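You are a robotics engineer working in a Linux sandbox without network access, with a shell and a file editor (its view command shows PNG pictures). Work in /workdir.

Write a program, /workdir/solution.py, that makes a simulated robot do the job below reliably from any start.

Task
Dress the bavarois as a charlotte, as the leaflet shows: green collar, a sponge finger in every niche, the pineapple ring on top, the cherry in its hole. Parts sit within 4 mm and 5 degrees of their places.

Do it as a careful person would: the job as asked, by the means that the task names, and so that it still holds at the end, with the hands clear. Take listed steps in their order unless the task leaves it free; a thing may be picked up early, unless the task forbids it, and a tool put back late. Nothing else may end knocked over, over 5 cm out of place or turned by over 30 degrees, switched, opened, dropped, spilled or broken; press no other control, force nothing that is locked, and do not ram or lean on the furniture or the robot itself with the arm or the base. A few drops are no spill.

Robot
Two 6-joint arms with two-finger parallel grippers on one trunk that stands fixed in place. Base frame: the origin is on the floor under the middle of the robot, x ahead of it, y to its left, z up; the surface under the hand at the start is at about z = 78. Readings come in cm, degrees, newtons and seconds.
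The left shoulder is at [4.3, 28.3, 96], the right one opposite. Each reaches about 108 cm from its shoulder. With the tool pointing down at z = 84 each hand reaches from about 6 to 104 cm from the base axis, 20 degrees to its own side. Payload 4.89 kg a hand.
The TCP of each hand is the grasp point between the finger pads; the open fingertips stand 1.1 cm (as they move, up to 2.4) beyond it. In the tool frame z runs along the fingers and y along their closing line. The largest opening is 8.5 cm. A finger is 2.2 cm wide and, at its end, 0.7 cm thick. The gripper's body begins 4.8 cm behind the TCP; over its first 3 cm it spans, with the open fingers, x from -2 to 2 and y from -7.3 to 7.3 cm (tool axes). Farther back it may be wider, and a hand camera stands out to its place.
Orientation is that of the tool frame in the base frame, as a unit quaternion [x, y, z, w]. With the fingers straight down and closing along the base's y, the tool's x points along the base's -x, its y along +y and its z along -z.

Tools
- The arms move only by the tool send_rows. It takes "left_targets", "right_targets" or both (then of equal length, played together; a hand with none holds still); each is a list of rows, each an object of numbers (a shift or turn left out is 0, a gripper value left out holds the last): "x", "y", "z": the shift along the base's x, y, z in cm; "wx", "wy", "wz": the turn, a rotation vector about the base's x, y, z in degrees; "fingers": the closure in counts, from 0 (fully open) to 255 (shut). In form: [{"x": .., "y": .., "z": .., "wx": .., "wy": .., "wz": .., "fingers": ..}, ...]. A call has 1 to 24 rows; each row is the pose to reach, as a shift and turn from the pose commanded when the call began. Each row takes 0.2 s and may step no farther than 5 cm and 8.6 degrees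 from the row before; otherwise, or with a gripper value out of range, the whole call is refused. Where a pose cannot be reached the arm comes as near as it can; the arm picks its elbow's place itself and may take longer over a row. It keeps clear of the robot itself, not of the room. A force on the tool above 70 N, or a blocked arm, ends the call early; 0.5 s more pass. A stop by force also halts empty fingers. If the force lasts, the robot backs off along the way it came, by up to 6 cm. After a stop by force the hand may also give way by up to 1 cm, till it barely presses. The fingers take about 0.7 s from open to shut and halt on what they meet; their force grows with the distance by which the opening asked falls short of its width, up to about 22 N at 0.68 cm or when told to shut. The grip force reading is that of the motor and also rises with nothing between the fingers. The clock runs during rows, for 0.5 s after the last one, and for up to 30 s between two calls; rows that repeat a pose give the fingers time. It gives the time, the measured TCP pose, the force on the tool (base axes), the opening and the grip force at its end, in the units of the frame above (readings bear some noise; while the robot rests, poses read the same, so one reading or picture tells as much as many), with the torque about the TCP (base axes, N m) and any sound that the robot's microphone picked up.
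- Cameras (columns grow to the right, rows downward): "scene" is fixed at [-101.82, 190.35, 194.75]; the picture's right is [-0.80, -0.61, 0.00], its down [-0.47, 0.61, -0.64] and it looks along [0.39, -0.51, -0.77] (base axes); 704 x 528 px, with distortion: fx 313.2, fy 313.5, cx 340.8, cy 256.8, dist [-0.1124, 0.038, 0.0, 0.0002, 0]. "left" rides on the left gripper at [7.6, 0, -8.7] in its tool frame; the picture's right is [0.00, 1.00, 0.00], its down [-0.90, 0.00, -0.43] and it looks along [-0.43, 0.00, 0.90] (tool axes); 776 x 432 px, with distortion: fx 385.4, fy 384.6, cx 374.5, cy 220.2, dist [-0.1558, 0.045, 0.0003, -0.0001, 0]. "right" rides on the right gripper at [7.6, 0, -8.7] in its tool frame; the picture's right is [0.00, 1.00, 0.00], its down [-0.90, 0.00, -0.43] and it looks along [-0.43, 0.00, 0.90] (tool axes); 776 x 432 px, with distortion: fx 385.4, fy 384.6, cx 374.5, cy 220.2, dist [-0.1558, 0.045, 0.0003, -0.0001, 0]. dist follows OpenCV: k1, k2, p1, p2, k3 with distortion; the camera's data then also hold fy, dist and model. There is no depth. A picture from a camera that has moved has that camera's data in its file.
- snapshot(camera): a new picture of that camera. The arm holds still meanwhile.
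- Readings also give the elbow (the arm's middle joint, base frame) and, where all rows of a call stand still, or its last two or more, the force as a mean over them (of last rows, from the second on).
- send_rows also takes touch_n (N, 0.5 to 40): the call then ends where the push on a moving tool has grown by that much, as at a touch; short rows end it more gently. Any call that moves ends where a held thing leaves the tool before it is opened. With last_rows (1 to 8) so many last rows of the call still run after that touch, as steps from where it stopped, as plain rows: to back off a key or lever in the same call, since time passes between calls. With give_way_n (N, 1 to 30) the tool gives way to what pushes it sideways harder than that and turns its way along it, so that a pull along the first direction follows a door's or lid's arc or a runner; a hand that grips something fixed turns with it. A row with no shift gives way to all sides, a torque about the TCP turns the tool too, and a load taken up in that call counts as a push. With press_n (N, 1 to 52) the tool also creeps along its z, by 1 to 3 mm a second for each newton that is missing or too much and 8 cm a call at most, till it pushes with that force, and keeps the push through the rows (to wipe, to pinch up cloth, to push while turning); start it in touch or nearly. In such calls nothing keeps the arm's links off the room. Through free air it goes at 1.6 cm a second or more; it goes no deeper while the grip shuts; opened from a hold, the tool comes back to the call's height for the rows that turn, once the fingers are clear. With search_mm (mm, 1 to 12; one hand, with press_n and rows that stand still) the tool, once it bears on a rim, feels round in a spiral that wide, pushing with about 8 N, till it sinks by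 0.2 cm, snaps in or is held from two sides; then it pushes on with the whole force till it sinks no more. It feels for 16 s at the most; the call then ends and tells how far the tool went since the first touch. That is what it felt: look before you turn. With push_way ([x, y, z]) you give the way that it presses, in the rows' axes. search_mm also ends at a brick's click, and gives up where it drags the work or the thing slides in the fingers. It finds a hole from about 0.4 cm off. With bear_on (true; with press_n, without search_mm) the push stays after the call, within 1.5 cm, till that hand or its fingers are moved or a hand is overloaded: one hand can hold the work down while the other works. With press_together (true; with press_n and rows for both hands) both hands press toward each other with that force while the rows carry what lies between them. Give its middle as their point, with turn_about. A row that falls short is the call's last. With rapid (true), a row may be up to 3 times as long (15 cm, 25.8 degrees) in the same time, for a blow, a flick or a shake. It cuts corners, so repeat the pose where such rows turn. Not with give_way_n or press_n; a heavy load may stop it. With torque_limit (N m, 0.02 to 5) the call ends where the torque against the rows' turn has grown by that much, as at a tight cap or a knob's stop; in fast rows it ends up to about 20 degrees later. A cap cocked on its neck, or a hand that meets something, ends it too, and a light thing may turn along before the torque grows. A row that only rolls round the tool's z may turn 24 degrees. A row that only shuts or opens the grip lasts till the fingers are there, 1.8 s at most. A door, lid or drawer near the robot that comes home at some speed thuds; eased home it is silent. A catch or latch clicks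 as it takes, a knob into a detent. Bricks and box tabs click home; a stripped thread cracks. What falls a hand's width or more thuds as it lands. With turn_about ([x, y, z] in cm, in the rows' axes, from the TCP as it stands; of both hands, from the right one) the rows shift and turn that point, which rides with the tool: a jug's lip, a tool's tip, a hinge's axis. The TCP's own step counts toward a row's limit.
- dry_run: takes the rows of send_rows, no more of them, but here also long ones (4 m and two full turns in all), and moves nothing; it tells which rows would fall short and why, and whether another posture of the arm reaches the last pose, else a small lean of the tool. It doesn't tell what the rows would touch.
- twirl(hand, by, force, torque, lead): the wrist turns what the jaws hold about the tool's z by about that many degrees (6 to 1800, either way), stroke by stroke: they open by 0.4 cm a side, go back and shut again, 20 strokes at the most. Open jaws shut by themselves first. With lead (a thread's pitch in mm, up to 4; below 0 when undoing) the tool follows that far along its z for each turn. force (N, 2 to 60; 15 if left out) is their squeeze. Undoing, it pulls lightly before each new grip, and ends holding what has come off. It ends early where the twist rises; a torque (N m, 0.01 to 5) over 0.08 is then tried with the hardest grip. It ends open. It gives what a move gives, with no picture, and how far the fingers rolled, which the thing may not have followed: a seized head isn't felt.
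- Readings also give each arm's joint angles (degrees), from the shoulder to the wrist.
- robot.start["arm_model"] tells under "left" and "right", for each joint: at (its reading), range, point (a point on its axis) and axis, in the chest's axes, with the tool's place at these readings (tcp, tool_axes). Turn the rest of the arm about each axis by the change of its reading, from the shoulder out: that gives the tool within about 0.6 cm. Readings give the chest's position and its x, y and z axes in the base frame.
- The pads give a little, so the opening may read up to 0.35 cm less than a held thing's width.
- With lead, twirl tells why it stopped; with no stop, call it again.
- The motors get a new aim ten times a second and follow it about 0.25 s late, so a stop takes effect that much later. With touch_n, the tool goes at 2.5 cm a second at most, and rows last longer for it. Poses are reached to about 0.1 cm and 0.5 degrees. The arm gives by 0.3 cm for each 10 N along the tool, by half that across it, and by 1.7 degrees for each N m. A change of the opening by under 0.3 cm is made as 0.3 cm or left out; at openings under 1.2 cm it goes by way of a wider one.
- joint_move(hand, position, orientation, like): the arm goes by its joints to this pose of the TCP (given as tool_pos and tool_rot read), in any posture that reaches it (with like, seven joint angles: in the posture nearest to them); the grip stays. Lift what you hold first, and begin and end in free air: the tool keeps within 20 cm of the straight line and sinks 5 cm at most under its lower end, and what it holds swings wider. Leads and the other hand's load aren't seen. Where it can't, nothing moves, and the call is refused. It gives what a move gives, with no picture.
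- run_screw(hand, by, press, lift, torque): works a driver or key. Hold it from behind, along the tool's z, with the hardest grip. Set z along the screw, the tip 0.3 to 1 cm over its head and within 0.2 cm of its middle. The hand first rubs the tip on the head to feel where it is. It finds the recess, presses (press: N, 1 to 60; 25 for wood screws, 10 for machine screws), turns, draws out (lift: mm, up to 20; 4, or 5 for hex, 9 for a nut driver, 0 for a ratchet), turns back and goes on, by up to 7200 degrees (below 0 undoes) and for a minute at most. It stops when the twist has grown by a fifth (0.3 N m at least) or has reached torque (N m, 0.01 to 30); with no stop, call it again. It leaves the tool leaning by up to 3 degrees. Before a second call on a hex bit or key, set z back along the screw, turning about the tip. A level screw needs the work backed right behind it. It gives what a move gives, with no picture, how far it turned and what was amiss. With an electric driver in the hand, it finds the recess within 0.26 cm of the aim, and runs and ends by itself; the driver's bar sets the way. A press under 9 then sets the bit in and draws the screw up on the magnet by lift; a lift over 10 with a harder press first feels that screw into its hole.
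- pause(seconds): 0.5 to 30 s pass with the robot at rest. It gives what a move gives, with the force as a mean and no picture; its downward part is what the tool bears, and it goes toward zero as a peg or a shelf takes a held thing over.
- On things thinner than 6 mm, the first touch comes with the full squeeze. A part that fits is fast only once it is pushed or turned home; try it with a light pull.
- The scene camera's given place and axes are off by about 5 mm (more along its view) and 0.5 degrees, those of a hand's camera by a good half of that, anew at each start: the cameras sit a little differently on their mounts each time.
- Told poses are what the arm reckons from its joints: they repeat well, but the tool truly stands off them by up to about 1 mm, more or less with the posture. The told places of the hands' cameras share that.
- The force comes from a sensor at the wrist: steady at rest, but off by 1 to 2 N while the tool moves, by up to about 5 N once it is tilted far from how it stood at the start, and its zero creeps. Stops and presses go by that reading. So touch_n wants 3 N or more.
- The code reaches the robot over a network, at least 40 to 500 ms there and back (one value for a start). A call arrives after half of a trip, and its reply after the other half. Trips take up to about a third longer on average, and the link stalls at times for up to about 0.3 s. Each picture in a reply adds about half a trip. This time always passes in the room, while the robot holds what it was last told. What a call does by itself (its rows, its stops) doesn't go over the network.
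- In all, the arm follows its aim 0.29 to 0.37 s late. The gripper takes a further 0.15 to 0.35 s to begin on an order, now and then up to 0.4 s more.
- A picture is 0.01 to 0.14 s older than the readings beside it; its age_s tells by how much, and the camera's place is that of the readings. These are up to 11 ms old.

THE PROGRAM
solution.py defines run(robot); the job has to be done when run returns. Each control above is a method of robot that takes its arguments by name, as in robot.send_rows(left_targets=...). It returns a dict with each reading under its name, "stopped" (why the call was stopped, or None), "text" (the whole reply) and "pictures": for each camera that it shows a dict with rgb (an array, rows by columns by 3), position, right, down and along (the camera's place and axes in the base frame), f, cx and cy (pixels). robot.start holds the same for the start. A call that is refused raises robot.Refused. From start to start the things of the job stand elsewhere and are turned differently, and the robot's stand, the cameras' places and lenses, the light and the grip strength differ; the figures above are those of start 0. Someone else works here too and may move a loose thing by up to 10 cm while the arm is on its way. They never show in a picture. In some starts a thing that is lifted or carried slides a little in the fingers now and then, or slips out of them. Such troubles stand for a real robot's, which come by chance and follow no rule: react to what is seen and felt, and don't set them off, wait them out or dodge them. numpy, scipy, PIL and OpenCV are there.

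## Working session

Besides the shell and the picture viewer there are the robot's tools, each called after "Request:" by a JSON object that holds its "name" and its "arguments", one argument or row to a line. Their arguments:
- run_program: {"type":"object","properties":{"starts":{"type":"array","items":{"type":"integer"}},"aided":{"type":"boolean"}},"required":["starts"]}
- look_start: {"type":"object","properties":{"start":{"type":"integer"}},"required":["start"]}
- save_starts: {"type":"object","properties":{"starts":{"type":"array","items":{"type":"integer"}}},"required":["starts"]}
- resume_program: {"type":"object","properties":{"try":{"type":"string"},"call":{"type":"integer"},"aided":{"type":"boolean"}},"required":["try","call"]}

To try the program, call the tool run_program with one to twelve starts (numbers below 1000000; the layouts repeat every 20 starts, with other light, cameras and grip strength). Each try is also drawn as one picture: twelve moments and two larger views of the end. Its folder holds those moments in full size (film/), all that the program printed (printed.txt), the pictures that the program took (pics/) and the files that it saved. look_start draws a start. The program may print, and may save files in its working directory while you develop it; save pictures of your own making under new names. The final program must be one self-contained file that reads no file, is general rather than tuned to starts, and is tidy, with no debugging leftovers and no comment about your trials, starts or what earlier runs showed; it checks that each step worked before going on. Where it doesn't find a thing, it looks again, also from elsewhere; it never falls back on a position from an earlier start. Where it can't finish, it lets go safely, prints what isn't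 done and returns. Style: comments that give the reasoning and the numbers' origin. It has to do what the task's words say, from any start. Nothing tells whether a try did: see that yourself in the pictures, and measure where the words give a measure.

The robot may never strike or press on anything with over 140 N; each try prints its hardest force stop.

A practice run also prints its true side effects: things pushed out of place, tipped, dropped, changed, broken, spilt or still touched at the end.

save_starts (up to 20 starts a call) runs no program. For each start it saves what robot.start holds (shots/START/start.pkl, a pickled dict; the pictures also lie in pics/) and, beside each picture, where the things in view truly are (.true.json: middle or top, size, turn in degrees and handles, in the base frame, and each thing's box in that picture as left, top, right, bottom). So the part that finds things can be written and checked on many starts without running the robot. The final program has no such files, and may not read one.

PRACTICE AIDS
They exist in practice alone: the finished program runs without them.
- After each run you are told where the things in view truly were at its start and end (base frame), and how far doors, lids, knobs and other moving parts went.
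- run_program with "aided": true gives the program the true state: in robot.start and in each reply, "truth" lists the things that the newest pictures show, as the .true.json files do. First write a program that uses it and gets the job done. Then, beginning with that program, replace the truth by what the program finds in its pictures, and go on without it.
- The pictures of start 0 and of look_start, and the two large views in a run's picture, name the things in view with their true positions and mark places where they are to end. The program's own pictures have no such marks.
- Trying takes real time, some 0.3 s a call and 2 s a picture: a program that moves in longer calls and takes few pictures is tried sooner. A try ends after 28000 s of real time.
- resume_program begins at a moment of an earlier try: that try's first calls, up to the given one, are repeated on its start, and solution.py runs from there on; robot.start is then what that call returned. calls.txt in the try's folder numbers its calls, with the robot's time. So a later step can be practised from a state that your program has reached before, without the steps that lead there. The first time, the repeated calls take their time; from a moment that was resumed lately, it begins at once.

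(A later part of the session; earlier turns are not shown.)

Request:
{"name": "run_program", "arguments": {
  "starts": [115,273,284,294,250,244,263,264,230,229,245,255],
  "aided": true
}}

```text
start 115: the program ran to its end; ended at 961 s after 551 calls; force stops 0; side effects: none; picture: runs/028_start115/film.png
truly, at the start (base frame, cm): bavarois dish middle [69.3, -17.7, 81.4], turned -91.0 degrees; sponge finger middle [62.5, 16.2, 83.0], turned -95.0 degrees; sponge finger middle [62.0, 11.6, 83.0], turned -95.0 degrees; sponge finger middle [61.6, 7.1, 83.0], turned -95.0 degrees; sponge finger middle [61.2, 2.5, 83.0], turned -95.0 degrees; sponge finger middle [60.8, -2.1, 83.0], turned -95.0 degrees; sponge finger middle [68.1, 15.7, 83.0], turned -95.0 degrees; sponge finger middle [67.6, 11.1, 83.0], turned -95.0 degrees; sponge finger middle [67.2, 6.5, 83.0], turned -95.0 degrees; sponge finger middle [66.8, 2.0, 83.0], turned -95.0 degrees; sponge finger middle [66.3, -2.6, 83.0], turned -95.0 degrees; green collar middle [66.1, -58.5, 80.0], turned 80.0 degrees; pineapple ring middle [74.0, -36.0, 79.6], turned 12.0 degrees; cocktail cherry middle [52.8, -45.9, 79.0], turned -84.0 degrees; biscuit holder middle [64.4, 6.8, 79.5], turned -95.0 degrees; kitchen scale tare button middle [80.4, 11.5, 79.9], slid to -0.0 (shut 0.0, open 0.2)
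truly, at the end (base frame, cm): bavarois dish middle [69.3, -17.6, 81.4], turned -91.0 degrees; sponge finger middle [63.8, -15.6, 83.1], turned -109.0 degrees; sponge finger middle [65.8, -22.2, 83.1], turned -38.0 degrees; sponge finger middle [74.9, -16.0, 83.1], turned -74.0 degrees; sponge finger middle [72.6, -22.3, 83.1], turned -146.0 degrees; sponge finger middle [69.2, -23.3, 83.1], turned -1.0 degrees; sponge finger middle [69.4, -11.7, 83.1], turned -1.0 degrees; sponge finger middle [66.0, -12.9, 83.1], turned -145.0 degrees; sponge finger middle [63.7, -19.3, 83.1], turned -73.0 degrees; sponge finger middle [72.9, -13.0, 83.1], turned -38.0 degrees; sponge finger middle [74.8, -19.4, 83.1], turned -109.0 degrees; green collar middle [69.3, -17.6, 81.9], turned 56.0 degrees; pineapple ring middle [69.2, -17.6, 85.5], turned 13.0 degrees; garnish board middle [65.6, -44.0, 78.5], turned -90.0 degrees
truly, parts that move: kitchen scale tare button slides from 0 (shut) to 2 (open) mm: -0 at the start, -0 to -0 on the way, -0 at the end; blender speed dial turns from 0 (shut) to 135 (open) degrees: 0 at the start, 0 to 0 on the way, 0 at the end
collar: the collar is no longer where it was
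collar: the collar is not in the jaws
All parts are on the charlotte.

start 273: the program ran to its end; ended at 824 s after 456 calls; force stops 0; side effects: none; picture: runs/028_start273/film.png
truly, at the start (base frame, cm): bavarois dish middle [66.1, -10.6, 81.4], turned -85.0 degrees; sponge finger middle [61.7, 21.7, 83.0], turned -90.0 degrees; sponge finger middle [61.7, 17.1, 83.0], turned -90.0 degrees; sponge finger middle [61.7, 12.5, 83.0], turned -90.0 degrees; sponge finger middle [61.7, 7.9, 83.0], turned -90.0 degrees; sponge finger middle [61.7, 3.3, 83.0], turned -90.0 degrees; sponge finger middle [67.3, 21.7, 83.0], turned -90.0 degrees; sponge finger middle [67.3, 17.1, 83.0], turned -90.0 degrees; sponge finger middle [67.3, 12.5, 83.0], turned -90.0 degrees; sponge finger middle [67.3, 7.9, 83.0], turned -90.0 degrees; sponge finger middle [67.3, 3.3, 83.0], turned -90.0 degrees; green collar middle [59.9, -45.1, 80.1], turned -128.0 degrees; pineapple ring middle [72.3, -27.4, 79.3], turned 105.0 degrees; cocktail cherry middle [51.8, -7.1, 79.0], turned -125.0 degrees; garnish board middle [62.9, -38.2, 78.5], turned -87.0 degrees; biscuit holder middle [64.5, 12.5, 79.5], turned -90.0 degrees
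truly, at the end (base frame, cm): bavarois dish middle [66.1, -10.5, 81.4], turned -85.0 degrees; sponge finger middle [71.7, -11.8, 83.1], turned -103.0 degrees; sponge finger middle [69.1, -5.6, 83.1], turned -31.0 degrees; sponge finger middle [62.3, -6.0, 83.1], turned -139.0 degrees; sponge finger middle [60.7, -12.7, 83.1], turned -67.0 degrees; sponge finger middle [63.1, -15.3, 83.1], turned -32.0 degrees; sponge finger middle [66.5, -16.2, 83.1], turned -175.0 degrees; sponge finger middle [69.9, -14.8, 83.1], turned -139.0 degrees; sponge finger middle [71.3, -8.2, 83.1], turned -67.0 degrees; sponge finger middle [65.5, -4.6, 83.1], turned -175.0 degrees; sponge finger middle [60.5, -9.0, 83.1], turned -103.0 degrees; green collar middle [66.1, -10.5, 81.9], turned -130.0 degrees; pineapple ring middle [66.1, -10.4, 85.5], turned 121.0 degrees; cocktail cherry middle [66.1, -10.5, 85.9], turned -125.0 degrees; garnish board middle [62.9, -38.2, 78.5], turned -87.0 degrees
truly, parts that move: kitchen scale tare button slides from 0 (shut) to 2 (open) mm: -0 at the start, -0 to -0 on the way, -0 at the end
All parts are on the charlotte.

start 284: the program ran to its end; ended at 1026 s after 470 calls; force stops 0; side effects: none; picture: runs/028_start284/film.png
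truly, at the start (base frame, cm): bavarois dish middle [58.5, -6.5, 81.4], turned -90.0 degrees; sponge finger middle [51.7, 26.7, 83.0], turned -90.0 degrees; sponge finger middle [51.7, 22.1, 83.0], turned -90.0 degrees; sponge finger middle [51.7, 17.5, 83.0], turned -90.0 degrees; sponge finger middle [51.7, 12.9, 83.0], turned -90.0 degrees; sponge finger middle [51.7, 8.3, 83.0], turned -90.0 degrees; sponge finger middle [57.3, 26.7, 83.0], turned -90.0 degrees; sponge finger middle [57.3, 22.1, 83.0], turned -90.0 degrees; sponge finger middle [57.3, 17.5, 83.0], turned -90.0 degrees; sponge finger middle [57.3, 12.9, 83.0], turned -90.0 degrees; sponge finger middle [57.3, 8.3, 83.0], turned -90.0 degrees; green collar middle [47.7, -37.4, 80.1], turned 180.0 degrees; pineapple ring middle [54.9, -24.0, 79.6], turned 95.0 degrees; cocktail cherry middle [46.5, -10.7, 79.0], turned 55.0 degrees; biscuit holder middle [54.5, 17.5, 79.5], turned -90.0 degrees; kitchen scale tare button middle [70.4, 21.5, 79.9], slid to -0.0 (shut 0.0, open 0.2)
truly, at the end (base frame, cm): bavarois dish middle [58.5, -6.4, 81.4], turned -90.0 degrees; sponge finger middle [62.0, -11.1, 83.1], turned -144.0 degrees; sponge finger middle [64.1, -4.6, 83.1], turned -72.0 degrees; sponge finger middle [55.2, -1.7, 83.1], turned -144.0 degrees; sponge finger middle [52.9, -8.3, 83.1], turned -72.0 degrees; sponge finger middle [55.2, -11.1, 83.1], turned -35.0 degrees; sponge finger middle [58.6, -12.2, 83.1], turned 0.0 degrees; sponge finger middle [64.1, -8.2, 83.1], turned -108.0 degrees; sponge finger middle [62.0, -1.7, 83.1], turned -36.0 degrees; sponge finger middle [58.6, -0.6, 83.1], turned -180.0 degrees; sponge finger middle [53.0, -4.6, 83.1], turned -108.0 degrees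; green collar middle [58.6, -6.4, 81.9], turned -180.0 degrees; pineapple ring middle [58.6, -6.4, 85.5], turned 95.0 degrees; cocktail cherry middle [58.5, -6.4, 85.9], turned 56.0 degrees; garnish board middle [51.1, -35.0, 78.5], turned -88.0 degrees; biscuit holder middle [54.5, 17.5, 79.5], turned -90.0 degrees
truly, parts that move: kitchen scale tare button slides from 0 (shut) to 2 (open) mm: -0 at the start, -0 to -0 on the way, -0 at the end
All parts are on the charlotte.

start 294: the program ran to its end; ended at 922 s after 524 calls; force stops 0; side effects: none; picture: runs/028_start294/film.png
truly, at the start (base frame, cm): bavarois dish middle [65.9, -12.5, 81.4], turned -92.0 degrees; sponge finger middle [61.8, 23.1, 83.0], turned -91.0 degrees; sponge finger middle [61.7, 18.5, 83.0], turned -91.0 degrees; sponge finger middle [61.6, 13.9, 83.0], turned -91.0 degrees; sponge finger middle [61.5, 9.3, 83.0], turned -91.0 degrees; sponge finger middle [61.3, 4.7, 83.0], turned -91.0 degrees; sponge finger middle [67.4, 23.0, 83.0], turned -91.0 degrees; sponge finger middle [67.3, 18.4, 83.0], turned -91.0 degrees; sponge finger middle [67.2, 13.8, 83.0], turned -91.0 degrees; sponge finger middle [67.1, 9.2, 83.0], turned -91.0 degrees; sponge finger middle [66.9, 4.6, 83.0], turned -91.0 degrees; green collar middle [69.1, -43.5, 80.1], turned 166.0 degrees; pineapple ring middle [66.3, -29.1, 79.6], turned -84.0 degrees; cocktail cherry middle [51.8, -36.0, 79.0], turned 71.0 degrees; garnish board middle [63.7, -38.2, 78.5], turned -84.0 degrees; leaflet middle [89.4, -10.9, 91.3], turned -89.0 degrees
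truly, at the end (base frame, cm): bavarois dish middle [65.9, -12.4, 81.4], turned -91.0 degrees; sponge finger middle [71.5, -10.8, 83.1], turned -74.0 degrees; sponge finger middle [66.0, -6.7, 83.1], turned -2.0 degrees; sponge finger middle [60.4, -10.5, 83.1], turned -109.0 degrees; sponge finger middle [62.4, -17.0, 83.1], turned -38.0 degrees; sponge finger middle [69.2, -17.1, 83.1], turned -145.0 degrees; sponge finger middle [65.7, -18.1, 83.1], turned -2.0 degrees; sponge finger middle [71.3, -14.3, 83.1], turned -109.0 degrees; sponge finger middle [69.4, -7.8, 83.1], turned -38.0 degrees; sponge finger middle [62.7, -7.6, 83.1], turned -146.0 degrees; sponge finger middle [60.5, -14.1, 83.1], turned -73.0 degrees; green collar middle [65.9, -12.4, 81.9], turned 166.0 degrees; pineapple ring middle [65.8, -12.3, 85.5], turned -83.0 degrees; cocktail cherry middle [65.9, -12.5, 85.9], turned 81.0 degrees; garnish board middle [63.7, -38.2, 78.5], turned -84.0 degrees
truly, parts that move: kitchen scale tare button slides from 0 (shut) to 2 (open) mm: -0 at the start, -0 to -0 on the way, -0 at the end
Not done: collar.

start 250: the program ran to its end; ended at 810 s after 458 calls; force stops 0; side effects: none; picture: runs/028_start250/film.png
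truly, at the start (base frame, cm): bavarois dish middle [68.0, 4.9, 81.4], turned -92.0 degrees; sponge finger middle [61.7, 36.7, 83.0], turned -90.0 degrees; sponge finger middle [61.7, 32.1, 83.0], turned -90.0 degrees; sponge finger middle [61.7, 27.5, 83.0], turned -90.0 degrees; sponge finger middle [61.7, 22.9, 83.0], turned -90.0 degrees; sponge finger middle [61.7, 18.3, 83.0], turned -90.0 degrees; sponge finger middle [67.3, 36.7, 83.0], turned -90.0 degrees; sponge finger middle [67.3, 32.1, 83.0], turned -90.0 degrees; sponge finger middle [67.3, 27.5, 83.0], turned -90.0 degrees; sponge finger middle [67.3, 22.9, 83.0], turned -90.0 degrees; sponge finger middle [67.3, 18.3, 83.0], turned -90.0 degrees; green collar middle [56.8, -32.8, 79.9], turned 67.0 degrees; pineapple ring middle [73.9, -14.1, 79.3], turned -76.0 degrees; cocktail cherry middle [55.6, -11.1, 80.0], turned -130.0 degrees; biscuit holder middle [64.5, 27.5, 79.5], turned -90.0 degrees; garnish board middle [63.3, -24.4, 78.5], turned -92.0 degrees
truly, at the end (base frame, cm): bavarois dish middle [68.0, 5.1, 81.4], turned -92.0 degrees; sponge finger middle [71.3, 0.4, 83.1], turned -146.0 degrees; sponge finger middle [73.6, 6.8, 83.1], turned -74.0 degrees; sponge finger middle [64.8, 10.0, 83.1], turned -146.0 degrees; sponge finger middle [62.3, 3.5, 83.1], turned -74.0 degrees; sponge finger middle [64.4, 0.6, 83.1], turned -38.0 degrees; sponge finger middle [67.9, -0.6, 83.1], turned -2.0 degrees; sponge finger middle [73.5, 3.2, 83.1], turned -110.0 degrees; sponge finger middle [71.6, 9.7, 83.1], turned -38.0 degrees; sponge finger middle [68.2, 10.8, 83.1], turned -2.0 degrees; sponge finger middle [62.4, 7.2, 83.1], turned -110.0 degrees; green collar middle [67.9,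 5.1, 81.9], turned 68.0 degrees; pineapple ring middle [67.9, 5.2, 85.5], turned -60.0 degrees; cocktail cherry middle [68.0, 5.1, 85.9], turned -131.0 degrees; biscuit holder middle [64.5, 27.5, 79.5], turned -90.0 degrees; garnish board middle [63.3, -24.4, 78.5], turned -92.0 degrees
truly, parts that move: kitchen scale tare button slides from 0 (shut) to 2 (open) mm: -0 at the start, -0 to -0 on the way, -0 at the end
All parts are on the charlotte.

start 244: the program ran to its end; ended at 817 s after 458 calls; force stops 0; side effects: none; picture: runs/028_start244/film.png
truly, at the start (base frame, cm): bavarois dish middle [58.5, -6.5, 81.4], turned -90.0 degrees; sponge finger middle [51.7, 26.7, 83.0], turned -90.0 degrees; sponge finger middle [51.7, 22.1, 83.0], turned -90.0 degrees; sponge finger middle [51.7, 17.5, 83.0], turned -90.0 degrees; sponge finger middle [51.7, 12.9, 83.0], turned -90.0 degrees; sponge finger middle [51.7, 8.3, 83.0], turned -90.0 degrees; sponge finger middle [57.3, 26.7, 83.0], turned -90.0 degrees; sponge finger middle [57.3, 22.1, 83.0], turned -90.0 degrees; sponge finger middle [57.3, 17.5, 83.0], turned -90.0 degrees; sponge finger middle [57.3, 12.9, 83.0], turned -90.0 degrees; sponge finger middle [57.3, 8.3, 83.0], turned -90.0 degrees; green collar middle [47.6, -37.4, 80.1], turned 180.0 degrees; pineapple ring middle [54.9, -24.0, 79.6], turned 95.0 degrees; cocktail cherry middle [46.5, -10.7, 79.0], turned 55.0 degrees; biscuit holder middle [54.5, 17.5, 79.5], turned -90.0 degrees; leaflet middle [80.5, -6.5, 91.3], turned -90.0 degrees
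truly, at the end (base frame, cm): bavarois dish middle [58.5, -6.2, 81.4], turned -90.0 degrees; sponge finger middle [61.9, -10.8, 83.1], turned -144.0 degrees; sponge finger middle [64.1, -4.5, 83.1], turned -72.0 degrees; sponge finger middle [55.2, -1.5, 83.1], turned -144.0 degrees; sponge finger middle [53.0, -7.9, 83.1], turned -72.0 degrees; sponge finger middle [55.1, -11.0, 83.1], turned -36.0 degrees; sponge finger middle [58.5, -12.0, 83.1], turned 1.0 degrees; sponge finger middle [64.0, -8.1, 83.1], turned -108.0 degrees; sponge finger middle [62.0, -1.5, 83.1], turned -35.0 degrees; sponge finger middle [58.6, -0.4, 83.1], turned -180.0 degrees; sponge finger middle [52.9, -4.4, 83.1], turned -108.0 degrees; green collar middle [58.6, -6.2, 81.9], turned 180.0 degrees; pineapple ring middle [58.4, -6.2, 85.5], turned 95.0 degrees; cocktail cherry middle [58.5, -6.3, 85.9], turned 56.0 degrees; garnish board middle [51.1, -35.0, 78.5], turned -88.0 degrees; biscuit holder middle [54.5, 17.5, 79.5], turned -90.0 degrees
truly, parts that move: blender speed dial turns from 0 (shut) to 135 (open) degrees: 0 at the start, 0 to 0 on the way, 0 at the end; kitchen scale tare button slides from 0 (shut) to 2 (open) mm: -0 at the start, -0 to -0 on the way, -0 at the end
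All parts are on the charlotte.

start 263: the program ran to its end; ended at 922 s after 475 calls; force stops 0; side effects: none; picture: runs/028_start263/film.png
truly, at the start (base frame, cm): bavarois dish middle [71.3, 0.2, 81.4], turned -90.0 degrees; sponge finger middle [66.7, 31.7, 83.0], turned -90.0 degrees; sponge finger middle [66.7, 27.1, 83.0], turned -90.0 degrees; sponge finger middle [66.7, 22.5, 83.0], turned -90.0 degrees; sponge finger middle [66.7, 17.9, 83.0], turned -90.0 degrees; sponge finger middle [66.7, 13.3, 83.0], turned -90.0 degrees; sponge finger middle [72.3, 31.7, 83.0], turned -90.0 degrees; sponge finger middle [72.3, 27.1, 83.0], turned -90.0 degrees; sponge finger middle [72.3, 22.5, 83.0], turned -90.0 degrees; sponge finger middle [72.3, 17.9, 83.0], turned -90.0 degrees; sponge finger middle [72.3, 13.3, 83.0], turned -90.0 degrees; green collar middle [74.1, -40.5, 80.0], turned -7.0 degrees; pineapple ring middle [78.4, -21.9, 79.6], turned -77.0 degrees; cocktail cherry middle [58.0, -20.4, 79.0], turned -102.0 degrees; garnish board middle [70.6, -27.3, 78.5], turned -84.0 degrees; biscuit holder middle [69.5, 22.5, 79.5], turned -90.0 degrees
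truly, at the end (base frame, cm): bavarois dish middle [71.3, 0.2, 81.4], turned -90.0 degrees; sponge finger middle [76.7, -1.6, 83.1], turned -108.0 degrees; sponge finger middle [74.6, 4.9, 83.1], turned -36.0 degrees; sponge finger middle [67.7, 4.9, 83.1], turned -145.0 degrees; sponge finger middle [65.7, -1.6, 83.1], turned -72.0 degrees; sponge finger middle [67.8, -4.5, 83.1], turned -36.0 degrees; sponge finger middle [71.2, -5.6, 83.1], turned 180.0 degrees; sponge finger middle [74.7, -4.4, 83.1], turned -144.0 degrees; sponge finger middle [76.9, 2.1, 83.1], turned -72.0 degrees; sponge finger middle [71.3, 6.1, 83.1], turned 0.0 degrees; sponge finger middle [65.7, 2.1, 83.1], turned -109.0 degrees; green collar middle [71.3, 0.2, 81.9], turned -8.0 degrees; pineapple ring middle [71.2, 0.2, 85.5], turned -76.0 degrees; cocktail cherry middle [71.3, 0.1, 85.9], turned -100.0 degrees; biscuit holder middle [69.5, 22.5, 79.5], turned -90.0 degrees
truly, parts that move: kitchen scale tare button slides from 0 (shut) to 2 (open) mm: -0 at the start, -0 to -0 on the way, -0 at the end; blender speed dial turns from 0 (shut) to 135 (open) degrees: 0 at the start, 0 to 0 on the way, 0 at the end; pulse button slides from 0 (shut) to 3 (open) mm: -0 at the start, -0 to -0 on the way, -0 at the end
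All parts are on the charlotte.

start 264: the program ran to its end; ended at 788 s after 455 calls; force stops 0; side effects: none; picture: runs/028_start264/film.png
truly, at the start (base frame, cm): bavarois dish middle [58.5, -6.5, 81.4], turned -90.0 degrees; sponge finger middle [51.7, 26.7, 83.0], turned -90.0 degrees; sponge finger middle [51.7, 22.1, 83.0], turned -90.0 degrees; sponge finger middle [51.7, 17.5, 83.0], turned -90.0 degrees; sponge finger middle [51.7, 12.9, 83.0], turned -90.0 degrees; sponge finger middle [51.7, 8.3, 83.0], turned -90.0 degrees; sponge finger middle [57.3, 26.7, 83.0], turned -90.0 degrees; sponge finger middle [57.3, 22.1, 83.0], turned -90.0 degrees; sponge finger middle [57.3, 17.5, 83.0], turned -90.0 degrees; sponge finger middle [57.3, 12.9, 83.0], turned -90.0 degrees; sponge finger middle [57.3, 8.3, 83.0], turned -90.0 degrees; green collar middle [47.6, -37.4, 80.1], turned 180.0 degrees; pineapple ring middle [54.9, -24.0, 79.6], turned 95.0 degrees; cocktail cherry middle [46.5, -10.7, 79.0], turned 55.0 degrees; leaflet middle [80.5, -6.5, 91.3], turned -90.0 degrees; biscuit holder middle [54.5, 17.5, 79.5], turned -90.0 degrees
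truly, at the end (base frame, cm): bavarois dish middle [58.5, -6.3, 81.4], turned -90.0 degrees; sponge finger middle [61.9, -10.9, 83.1], turned -143.0 degrees; sponge finger middle [64.0, -4.6, 83.1], turned -73.0 degrees; sponge finger middle [55.2, -1.6, 83.1], turned -144.0 degrees; sponge finger middle [53.1, -8.2, 83.1], turned -72.0 degrees; sponge finger middle [55.1, -11.0, 83.1], turned -37.0 degrees; sponge finger middle [58.4, -12.0, 83.1], turned 0.0 degrees; sponge finger middle [63.9, -8.0, 83.1], turned -108.0 degrees; sponge finger middle [61.9, -1.6, 83.1], turned -36.0 degrees; sponge finger middle [58.5, -0.6, 83.1], turned 0.0 degrees; sponge finger middle [52.9, -4.4, 83.1], turned -108.0 degrees; green collar middle [58.6, -6.2, 81.9], turned 179.0 degrees; pineapple ring middle [58.5, -6.3, 85.5], turned 96.0 degrees; cocktail cherry middle [58.5, -6.2, 85.9], turned 56.0 degrees; garnish board middle [51.1, -35.0, 78.5], turned -88.0 degrees; biscuit holder middle [54.5, 17.5, 79.5], turned -90.0 degrees
truly, parts that move: blender speed dial turns from 0 (shut) to 135 (open) degrees: 0 at the start, 0 to 0 on the way, 0 at the end; kitchen scale tare button slides from 0 (shut) to 2 (open) mm: -0 at the start, -0 to -0 on the way, -0 at the end
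All parts are on the charlotte.

start 230: the program ran to its end; ended at 780 s after 442 calls; force stops 0; side effects: none; picture: runs/028_start230/film.png
truly, at the start (base frame, cm): bavarois dish middle [68.0, 4.9, 81.4], turned -92.0 degrees; sponge finger middle [61.7, 36.7, 83.0], turned -90.0 degrees; sponge finger middle [61.7, 32.1, 83.0], turned -90.0 degrees; sponge finger middle [61.7, 27.5, 83.0], turned -90.0 degrees; sponge finger middle [61.7, 22.9, 83.0], turned -90.0 degrees; sponge finger middle [61.7, 18.3, 83.0], turned -90.0 degrees; sponge finger middle [67.3, 36.7, 83.0], turned -90.0 degrees; sponge finger middle [67.3, 32.1, 83.0], turned -90.0 degrees; sponge finger middle [67.3, 27.5, 83.0], turned -90.0 degrees; sponge finger middle [67.3, 22.9, 83.0], turned -90.0 degrees; sponge finger middle [67.3, 18.3, 83.0], turned -90.0 degrees; green collar middle [56.8, -32.8, 79.9], turned 67.0 degrees; pineapple ring middle [73.9, -14.1, 79.3], turned -76.0 degrees; cocktail cherry middle [55.6, -11.1, 80.0], turned -130.0 degrees; garnish board middle [63.3, -24.4, 78.5], turned -92.0 degrees; leaflet middle [90.0, 4.9, 91.3], turned -90.0 degrees
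truly, at the end (base frame, cm): bavarois dish middle [68.0, 5.1, 81.4], turned -92.0 degrees; sponge finger middle [71.3, 0.3, 83.1], turned -146.0 degrees; sponge finger middle [71.5, 9.7, 83.1], turned -38.0 degrees; sponge finger middle [64.7, 10.0, 83.1], turned -146.0 degrees; sponge finger middle [62.5, 3.6, 83.1], turned -74.0 degrees; sponge finger middle [64.3, 0.5, 83.1], turned -38.0 degrees; sponge finger middle [67.7, -0.7, 83.1], turned -2.0 degrees; sponge finger middle [73.5, 3.1, 83.1], turned -110.0 degrees; sponge finger middle [73.5, 6.7, 83.1], turned -73.0 degrees; sponge finger middle [68.1, 10.9, 83.1], turned -2.0 degrees; sponge finger middle [62.5, 7.1, 83.1], turned -109.0 degrees; green collar middle [68.0, 5.0, 81.9], turned 66.0 degrees; pineapple ring middle [67.9, 5.1, 85.5], turned -61.0 degrees; cocktail cherry middle [67.8, 5.1, 85.9], turned -130.0 degrees; biscuit holder middle [64.5, 27.5, 79.5], turned -90.0 degrees; garnish board middle [63.3, -24.4, 78.5], turned -92.0 degrees
truly, parts that move: kitchen scale tare button slides from 0 (shut) to 2 (open) mm: -0 at the start, -0 to -0 on the way, -0 at the end
All parts are on the charlotte.

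start 229: the program ran to its end; ended at 1244 s after 695 calls; force stops 0; side effects: none; picture: runs/028_start229/film.png
truly, at the start (base frame, cm): bavarois dish middle [63.5, -1.5, 81.4], turned -90.0 degrees; sponge finger middle [56.7, 31.6, 83.0], turned -91.0 degrees; sponge finger middle [56.6, 27.0, 83.0], turned -91.0 degrees; sponge finger middle [56.5, 22.4, 83.0], turned -91.0 degrees; sponge finger middle [56.5, 17.8, 83.0], turned -91.0 degrees; sponge finger middle [56.4, 13.2, 83.0], turned -91.0 degrees; sponge finger middle [62.3, 31.5, 83.0], turned -91.0 degrees; sponge finger middle [62.2, 26.9, 83.0], turned -91.0 degrees; sponge finger middle [62.1, 22.3, 83.0], turned -91.0 degrees; sponge finger middle [62.1, 17.7, 83.0], turned -91.0 degrees; sponge finger middle [62.0, 13.1, 83.0], turned -91.0 degrees; green collar middle [62.0, -38.2, 80.1], turned 130.0 degrees; pineapple ring middle [48.6, 4.6, 78.6], turned 170.0 degrees; cocktail cherry middle [74.5, -19.4, 79.0], turned -68.0 degrees; leaflet middle [85.5, -1.5, 91.3], turned -90.0 degrees; garnish board middle [61.3, -29.5, 78.5], turned -100.0 degrees
truly, at the end (base frame, cm): bavarois dish middle [63.5, -1.4, 81.4], turned -90.0 degrees; sponge finger middle [67.0, -6.1, 83.1], turned -144.0 degrees; sponge finger middle [69.1, 0.3, 83.1], turned -72.0 degrees; sponge finger middle [60.2, 3.4, 83.1], turned -144.0 degrees; sponge finger middle [58.0, -3.2, 83.1], turned -73.0 degrees; sponge finger middle [60.0, -6.1, 83.1], turned -37.0 degrees; sponge finger middle [63.5, -7.2, 83.1], turned 0.0 degrees; sponge finger middle [68.9, -3.1, 83.1], turned -108.0 degrees; sponge finger middle [66.8, 3.2, 83.1], turned -36.0 degrees; sponge finger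 middle [63.6, 4.3, 83.1], turned -180.0 degrees; sponge finger middle [57.9, 0.4, 83.1], turned -108.0 degrees; green collar middle [63.5, -1.4, 81.9], turned 129.0 degrees; pineapple ring middle [63.5, -1.4, 85.5], turned 144.0 degrees; cocktail cherry middle [63.5, -1.4, 85.9], turned 8.0 degrees; biscuit holder middle [59.3, 22.3, 79.5], turned -91.0 degrees; garnish board middle [61.3, -29.5, 78.5], turned -100.0 degrees
truly, parts that move: kitchen scale tare button slides from 0 (shut) to 2 (open) mm: -0 at the start, -0 to -0 on the way, -0 at the end; blender speed dial turns from 0 (shut) to 135 (open) degrees: 0 at the start, 0 to 0 on the way, 0 at the end
pineapple ring: the pineapple ring is not in the jaws
What the right hand held did not go all the way back.
All parts are on the charlotte.

start 245: the program ran to its end; ended at 808 s after 457 calls; force stops 0; side effects: none; picture: runs/028_start245/film.png
truly, at the start (base frame, cm): bavarois dish middle [62.2, -6.3, 81.4], turned -99.0 degrees; sponge finger middle [56.6, 27.1, 83.0], turned -88.0 degrees; sponge finger middle [56.7, 22.5, 83.0], turned -88.0 degrees; sponge finger middle [56.9, 17.9, 83.0], turned -88.0 degrees; sponge finger middle [57.0, 13.3, 83.0], turned -88.0 degrees; sponge finger middle [57.2, 8.7, 83.0], turned -88.0 degrees; sponge finger middle [62.2, 27.2, 83.0], turned -88.0 degrees; sponge finger middle [62.3, 22.6, 83.0], turned -88.0 degrees; sponge finger middle [62.5, 18.1, 83.0], turned -88.0 degrees; sponge finger middle [62.6, 13.5, 83.0], turned -88.0 degrees; sponge finger middle [62.8, 8.9, 83.0], turned -88.0 degrees; green collar middle [59.6, -44.9, 80.1], turned -106.0 degrees; pineapple ring middle [68.7, -26.7, 79.6], turned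 -49.0 degrees; cocktail cherry middle [53.2, -23.7, 80.0], turned -45.0 degrees; biscuit holder middle [59.7, 18.0, 79.5], turned -88.0 degrees; kitchen scale tare button middle [75.4, 21.5, 79.9], slid to -0.0 (shut 0.0, open 0.2)
truly, at the end (base frame, cm): bavarois dish middle [62.3, -6.2, 81.4], turned -99.0 degrees; sponge finger middle [67.4, -8.8, 83.1], turned -117.0 degrees; sponge finger middle [66.4, -2.1, 83.1], turned -46.0 degrees; sponge finger middle [59.7, -1.0, 83.1], turned -153.0 degrees; sponge finger middle [56.4, -7.1, 83.1], turned -81.0 degrees; sponge finger middle [58.2, -10.3, 83.1], turned -46.0 degrees; sponge finger middle [61.4, -12.0, 83.1], turned -9.0 degrees; sponge finger middle [64.9, -11.4, 83.1], turned -153.0 degrees; sponge finger middle [68.0, -5.3, 83.1], turned -81.0 degrees; sponge finger middle [63.1, -0.5, 83.1], turned -9.0 degrees; sponge finger middle [57.1, -3.6, 83.1], turned -117.0 degrees; green collar middle [62.3, -6.3, 81.9], turned -106.0 degrees; pineapple ring middle [62.3, -6.3, 85.5], turned -33.0 degrees; cocktail cherry middle [62.2, -6.2, 85.9], turned -45.0 degrees; garnish board middle [60.2, -35.3, 78.5], turned -89.0 degrees; biscuit holder middle [59.7, 18.0, 79.5], turned -88.0 degrees
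truly, parts that move: kitchen scale tare button slides from 0 (shut) to 2 (open) mm: -0 at the start, -0 to -0 on the way, -0 at the end; blender speed dial turns from 0 (shut) to 135 (open) degrees: 0 at the start, 0 to 0 on the way, 0 at the end
All parts are on the charlotte.

start 255: the program ran to its end; ended at 888 s after 496 calls; force stops 0; side effects: none; picture: runs/028_start255/film.png
truly, at the start (base frame, cm): bavarois dish middle [69.3, -17.7, 81.4], turned -91.0 degrees; sponge finger middle [62.5, 16.2, 83.0], turned -95.0 degrees; sponge finger middle [62.0, 11.6, 83.0], turned -95.0 degrees; sponge finger middle [61.6, 7.1, 83.0], turned -95.0 degrees; sponge finger middle [61.2, 2.5, 83.0], turned -95.0 degrees; sponge finger middle [60.8, -2.1, 83.0], turned -95.0 degrees; sponge finger middle [68.1, 15.7, 83.0], turned -95.0 degrees; sponge finger middle [67.6, 11.1, 83.0], turned -95.0 degrees; sponge finger middle [67.2, 6.5, 83.0], turned -95.0 degrees; sponge finger middle [66.8, 2.0, 83.0], turned -95.0 degrees; sponge finger middle [66.3, -2.6, 83.0], turned -95.0 degrees; green collar middle [66.1, -58.5, 80.0], turned 80.0 degrees; pineapple ring middle [74.0, -36.0, 79.6], turned 12.0 degrees; cocktail cherry middle [52.8, -45.9, 79.0], turned -84.0 degrees; biscuit holder middle [64.4, 6.8, 79.5], turned -95.0 degrees; garnish board middle [65.6, -44.0, 78.5], turned -90.0 degrees
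truly, at the end (base frame, cm): bavarois dish middle [69.3, -17.5, 81.4], turned -91.0 degrees; sponge finger middle [63.8, -15.5, 83.1], turned -109.0 degrees; sponge finger middle [74.9, -15.9, 83.1], turned -72.0 degrees; sponge finger middle [72.7, -22.2, 83.1], turned -145.0 degrees; sponge finger middle [69.2, -23.3, 83.1], turned -1.0 degrees; sponge finger middle [69.5, -11.7, 83.1], turned -1.0 degrees; sponge finger middle [66.1, -12.8, 83.1], turned -145.0 degrees; sponge finger middle [63.7, -19.2, 83.1], turned -74.0 degrees; sponge finger middle [72.9, -12.9, 83.1], turned -38.0 degrees; sponge finger middle [74.7, -19.5, 83.1], turned -109.0 degrees; green collar middle [69.3, -17.6, 81.9], turned 79.0 degrees; pineapple ring middle [69.3, -17.5, 85.5], turned 13.0 degrees; garnish board middle [65.6, -44.0, 78.5], turned -90.0 degrees
truly, parts that move: kitchen scale tare button slides from 0 (shut) to 2 (open) mm: -0 at the start, -0 to -0 on the way, -0 at the end; blender speed dial turns from 0 (shut) to 135 (open) degrees: 0 at the start, 0 to 0 on the way, 0 at the end
All parts are on the charlotte.
```

```bash
cd /workdir && for d in runs/028_*; do echo "$d $(grep -E 'VERDICT' $d/log.txt | cut -c16-120) niche: $(grep -c ' niche ' $d/log.txt) $(grep ' niche ' $d/log.txt | awk '{if($5<m||m=="")m=$5; if($6>g)g=$6} END{print "min n",m,"max green",g}')"; grep -E "review collar" $d/log.txt | cut -c1-110; done; echo; grep -B7 -A9 "setback pineapple" runs/028_start229/log.txt | cut -c1-230; echo; grep -E "MOVED|setback|in hand.*collar|STOP|left the|no longer" runs/028_start115/log.txt | cut -c1-200
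```

```text
runs/028_start115 collar 0.00/0 e ring 0.10/0 cherry 0.10/0 fingers 10 max off/yaw/tilt [0.16 1.   0.  ] niche: 20 min n 20 max green 0.02
 931.9 #116 review collar fit([ 69.4  -17.53  81.92] yaw -91.7 tilt 0.0 sup 0.77 n 63)  [err [0.1  0.07 0.02] 
runs/028_start229 collar 0.00/0 e ring 0.00/0 cherry 0.00/0 fingers 10 max off/yaw/tilt [0.18 1.   0.  ] niche: 20 min n 20 max green 
1214.0 #126 review collar fit([63.57 -1.34 81.91] yaw -90.5 tilt 0.0 sup 0.81 n 70)  [err [0.07 0.06 0.01] yaw
runs/028_start230 collar 0.10/0 e ring 0.10/0 cherry 0.20/0 fingers 10 max off/yaw/tilt [0.18 1.   0.  ] niche: 20 min n 20 max green 0.05
 750.8 #90 review collar fit([68.1   5.2  81.93] yaw -91.9 tilt 0.0 sup 0.36 n 34)  [err [0.1  0.2  0.03] yaw 
runs/028_start244 collar 0.10/0 e ring 0.10/0 cherry 0.10/0 fingers 10 max off/yaw/tilt [0.16 1.   0.  ] niche: 20 min n 20 max green 0.02
 787.6 #90 review collar fit([58.48 -6.14 81.87] yaw -90.6 tilt 0.0 sup 0.92 n 69)  [err [-0.12  0.06 -0.03] y
runs/028_start245 collar 0.10/0 e ring 0.10/0 cherry 0.10/0 fingers 10 max off/yaw/tilt [0.23 1.   0.  ] niche: 20 min n 20 max green 
 778.5 #90 review collar fit([62.22 -6.24 81.88] yaw -99.1 tilt 0.0 sup 1.00 n 73)  [err [-0.08  0.06 -0.02] y
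runs/028_start250 collar 0.10/0 e ring 0.14/0 cherry 0.00/0 fingers 10 max off/yaw/tilt [0.24 0.   0.  ] niche: 20 min n 21 max green 0.04
 780.7 #90 review collar fit([67.84  5.05 81.93] yaw -91.9 tilt 0.0 sup 0.85 n 76)  [err [-0.06 -0.05  0.03] y
runs/028_start255 collar 0.10/0 e ring 0.00/0 cherry 0.14/0 fingers 10 max off/yaw/tilt [0.17 1.   0.  ] niche: 20 min n 20 max green 
 858.8 #94 review collar fit([ 69.41 -17.67  81.9 ] yaw -90.9 tilt 0.0 sup 0.75 n 51)  [err [ 0.11 -0.07 -0.  
runs/028_start263 collar 0.00/0 e ring 0.10/0 cherry 0.10/0 fingers 10 max off/yaw/tilt [0.23 1.   0.  ] niche: 20 min n 21 max green 0.04
 889.4 #90 review collar fit([71.27  0.18 81.91] yaw -89.9 tilt 0.0 sup 0.78 n 67)  [err [-0.03 -0.02  0.01] y
runs/028_start264 collar 0.14/0 e ring 0.00/0 cherry 0.10/0 fingers 10 max off/yaw/tilt [0.19 1.   0.  ] niche: 20 min n 21 max green 0.02
 759.8 #90 review collar fit([58.61 -6.2  81.88] yaw -90.2 tilt 0.0 sup 0.88 n 73)  [err [ 0.01  0.   -0.02] y
runs/028_start273 collar 0.00/0 e ring 0.10/0 cherry 0.00/0 fingers 10 max off/yaw/tilt [0.21 1.   0.  ] niche: 20 min n 21 max green 0.02
 794.8 #90 review collar fit([ 66.21 -10.51  81.9 ] yaw -85.5 tilt 0.0 sup 0.84 n 70)  [err [ 0.11 -0.01  0.  
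runs/028_start284 collar 0.10/0 e ring 0.10/0 cherry 0.00/0 fingers 10 max off/yaw/tilt [0.19 1.   0.  ] niche: 20 min n 20 max green 
 990.1 #90 review collar fit([58.47 -6.39 81.89] yaw -89.8 tilt 0.0 sup 0.84 n 68)  [err [-0.13  0.01 -0.01] y
runs/028_start294 collar 0.00/0 e ring 0.14/0 cherry 0.10/0 fingers 10 max off/yaw/tilt [0.14 1.   0.  ] niche: 20 min n 21 max green 0.05
 893.7 #104 review collar fit([ 65.84 -12.29  81.89] yaw -92.1 tilt 0.0 sup 0.29 n 39)  [err [-0.06  0.11 -0.0

 219.8    call right 1 43 [48.72, 4.62, 79.9] w 7.17 f 1.6 F [-0.1, 0.1, 1.3]  
 224.2    call right 1 44 [48.72, 4.62, 79.93] w 7.17 f 1.8 F [-0.2, -0.2, 1.4]  
 228.7    call right 1 45 [48.72, 4.62, 79.96] w 7.07 f 6.5 F [-0.7, -1.2, 4.7]  
 233.3    call right 1 46 [48.72, 4.62, 79.92] w 7.1 f 2.9 F [-0.1, -0.5, 1.3]  
 234.9 #30 took right(w 7.1 f 2.4) pineapple ring 
 237.2    call right 9 None [48.67, 4.6, 97.91] w 7.49 f 2.5 F [0.1, -0.1, 0.3] stopped in row 9 (right hand): the held thing left the tool; the commanded  thud
 237.2 #31 in hand right(w 7.49 f 2.5) pineapple ring fit([48.69  5.21 96.79] yaw 2.6 tilt 0.8 sup 0.27 n 40) P([ 0.   -0.    1.26] ax [-0. -0. -1.]) P([-0.02  0.59  1.17] ax [-0.01  0.01 -1.  ]) [0.27, 0.26, 0.2, 0.16]  [err [ 0.
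 237.2 #31 setback pineapple ring the pineapple ring is not in the jaws 
 246.2    call right 18 None [48.68, 4.68, 80.8] w 6.94 f 0.2 F [0.1, -0.4, 0.5] stopped in row 14 (right hand): the force on the tool changed by as much as 
 246.2 #31 lowered right(w 6.94 f 0.2) (0, 0) [0.   0.02 0.89] 
 251.8    call right 18 None [48.56, 4.69, 80.77] w 7.01 f 0.2 F [0.0, 0.3, 1.4] stopped in row 14 (right hand): the force on the tool changed by as much as 
 251.8 #31 lowered right(w 7.01 f 0.2) (0.15, 0) [0.03 0.03 0.86] 
 257.3    call right 18 None [48.79, 4.64, 80.81] w 6.94 f 0.3 F [0.3, 0.0, 0.8] stopped in row 13 (right hand): the force on the tool changed by as much as 
 257.3 #31 lowered right(w 6.94 f 0.3) (-0.15, 0) [-0.04 -0.02  0.9 ] 
 262.8    call right 18 None [48.71, 4.82, 80.91] w 6.94 f 0.1 F [-0.1, -0.2, 0.7] stopped in row 13 (right hand): the force on the tool changed by as much as 
 262.8 #31 lowered right(w 6.94 f 0.1) (0, 0.15) [0.03 0.01 1.  ] 
 268.3    call right 18 None [48.66, 4.54, 80.8] w 6.94 f 0.4 F [0.7, 0.0, 0.5] stopped in row 13 (right hand): the force on the tool changed by as much as 

 121.5    MOVED green collar [66.1, -58.5, 80.0] [62.4, -67.8, 79.1] 0
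 121.5 #21 setback collar the collar is no longer where it was 
 153.3    call right 19 None [61.18, -59.7, 97.91] w 0.0 f 28.4 F [-0.3, -1.2, 0.0] stopped in row 5 (right hand): the held thing left the tool; the commanded  thud
 153.3 #27 in hand right(w 0.0 f 28.4) collar fit([ 64.4  -53.57  95.9 ] yaw 10.5 tilt 1.9 sup 0.15 n 13) P([0.   6.93 2.14] ax [-0.  0. -1.]) P([-0.05  6.92  1.9 ] ax [ 0.03 -0.01 -1.  ]) [0.15, 0.12
 153.3 #27 setback collar the collar is not in the jaws 
 187.9 #33 in hand right(w 0.32 f 31.0) collar fit([ 69.39 -17.62  88.8 ] yaw -35.9 tilt 0.4 sup 1.00 n 95) P([0.   6.93 2.14] ax [ 0. -0. -1.]) P([-0.04  6.91  2.28] ax [ 0.01  0.   -1.  ]) [1.0, 1.0
```

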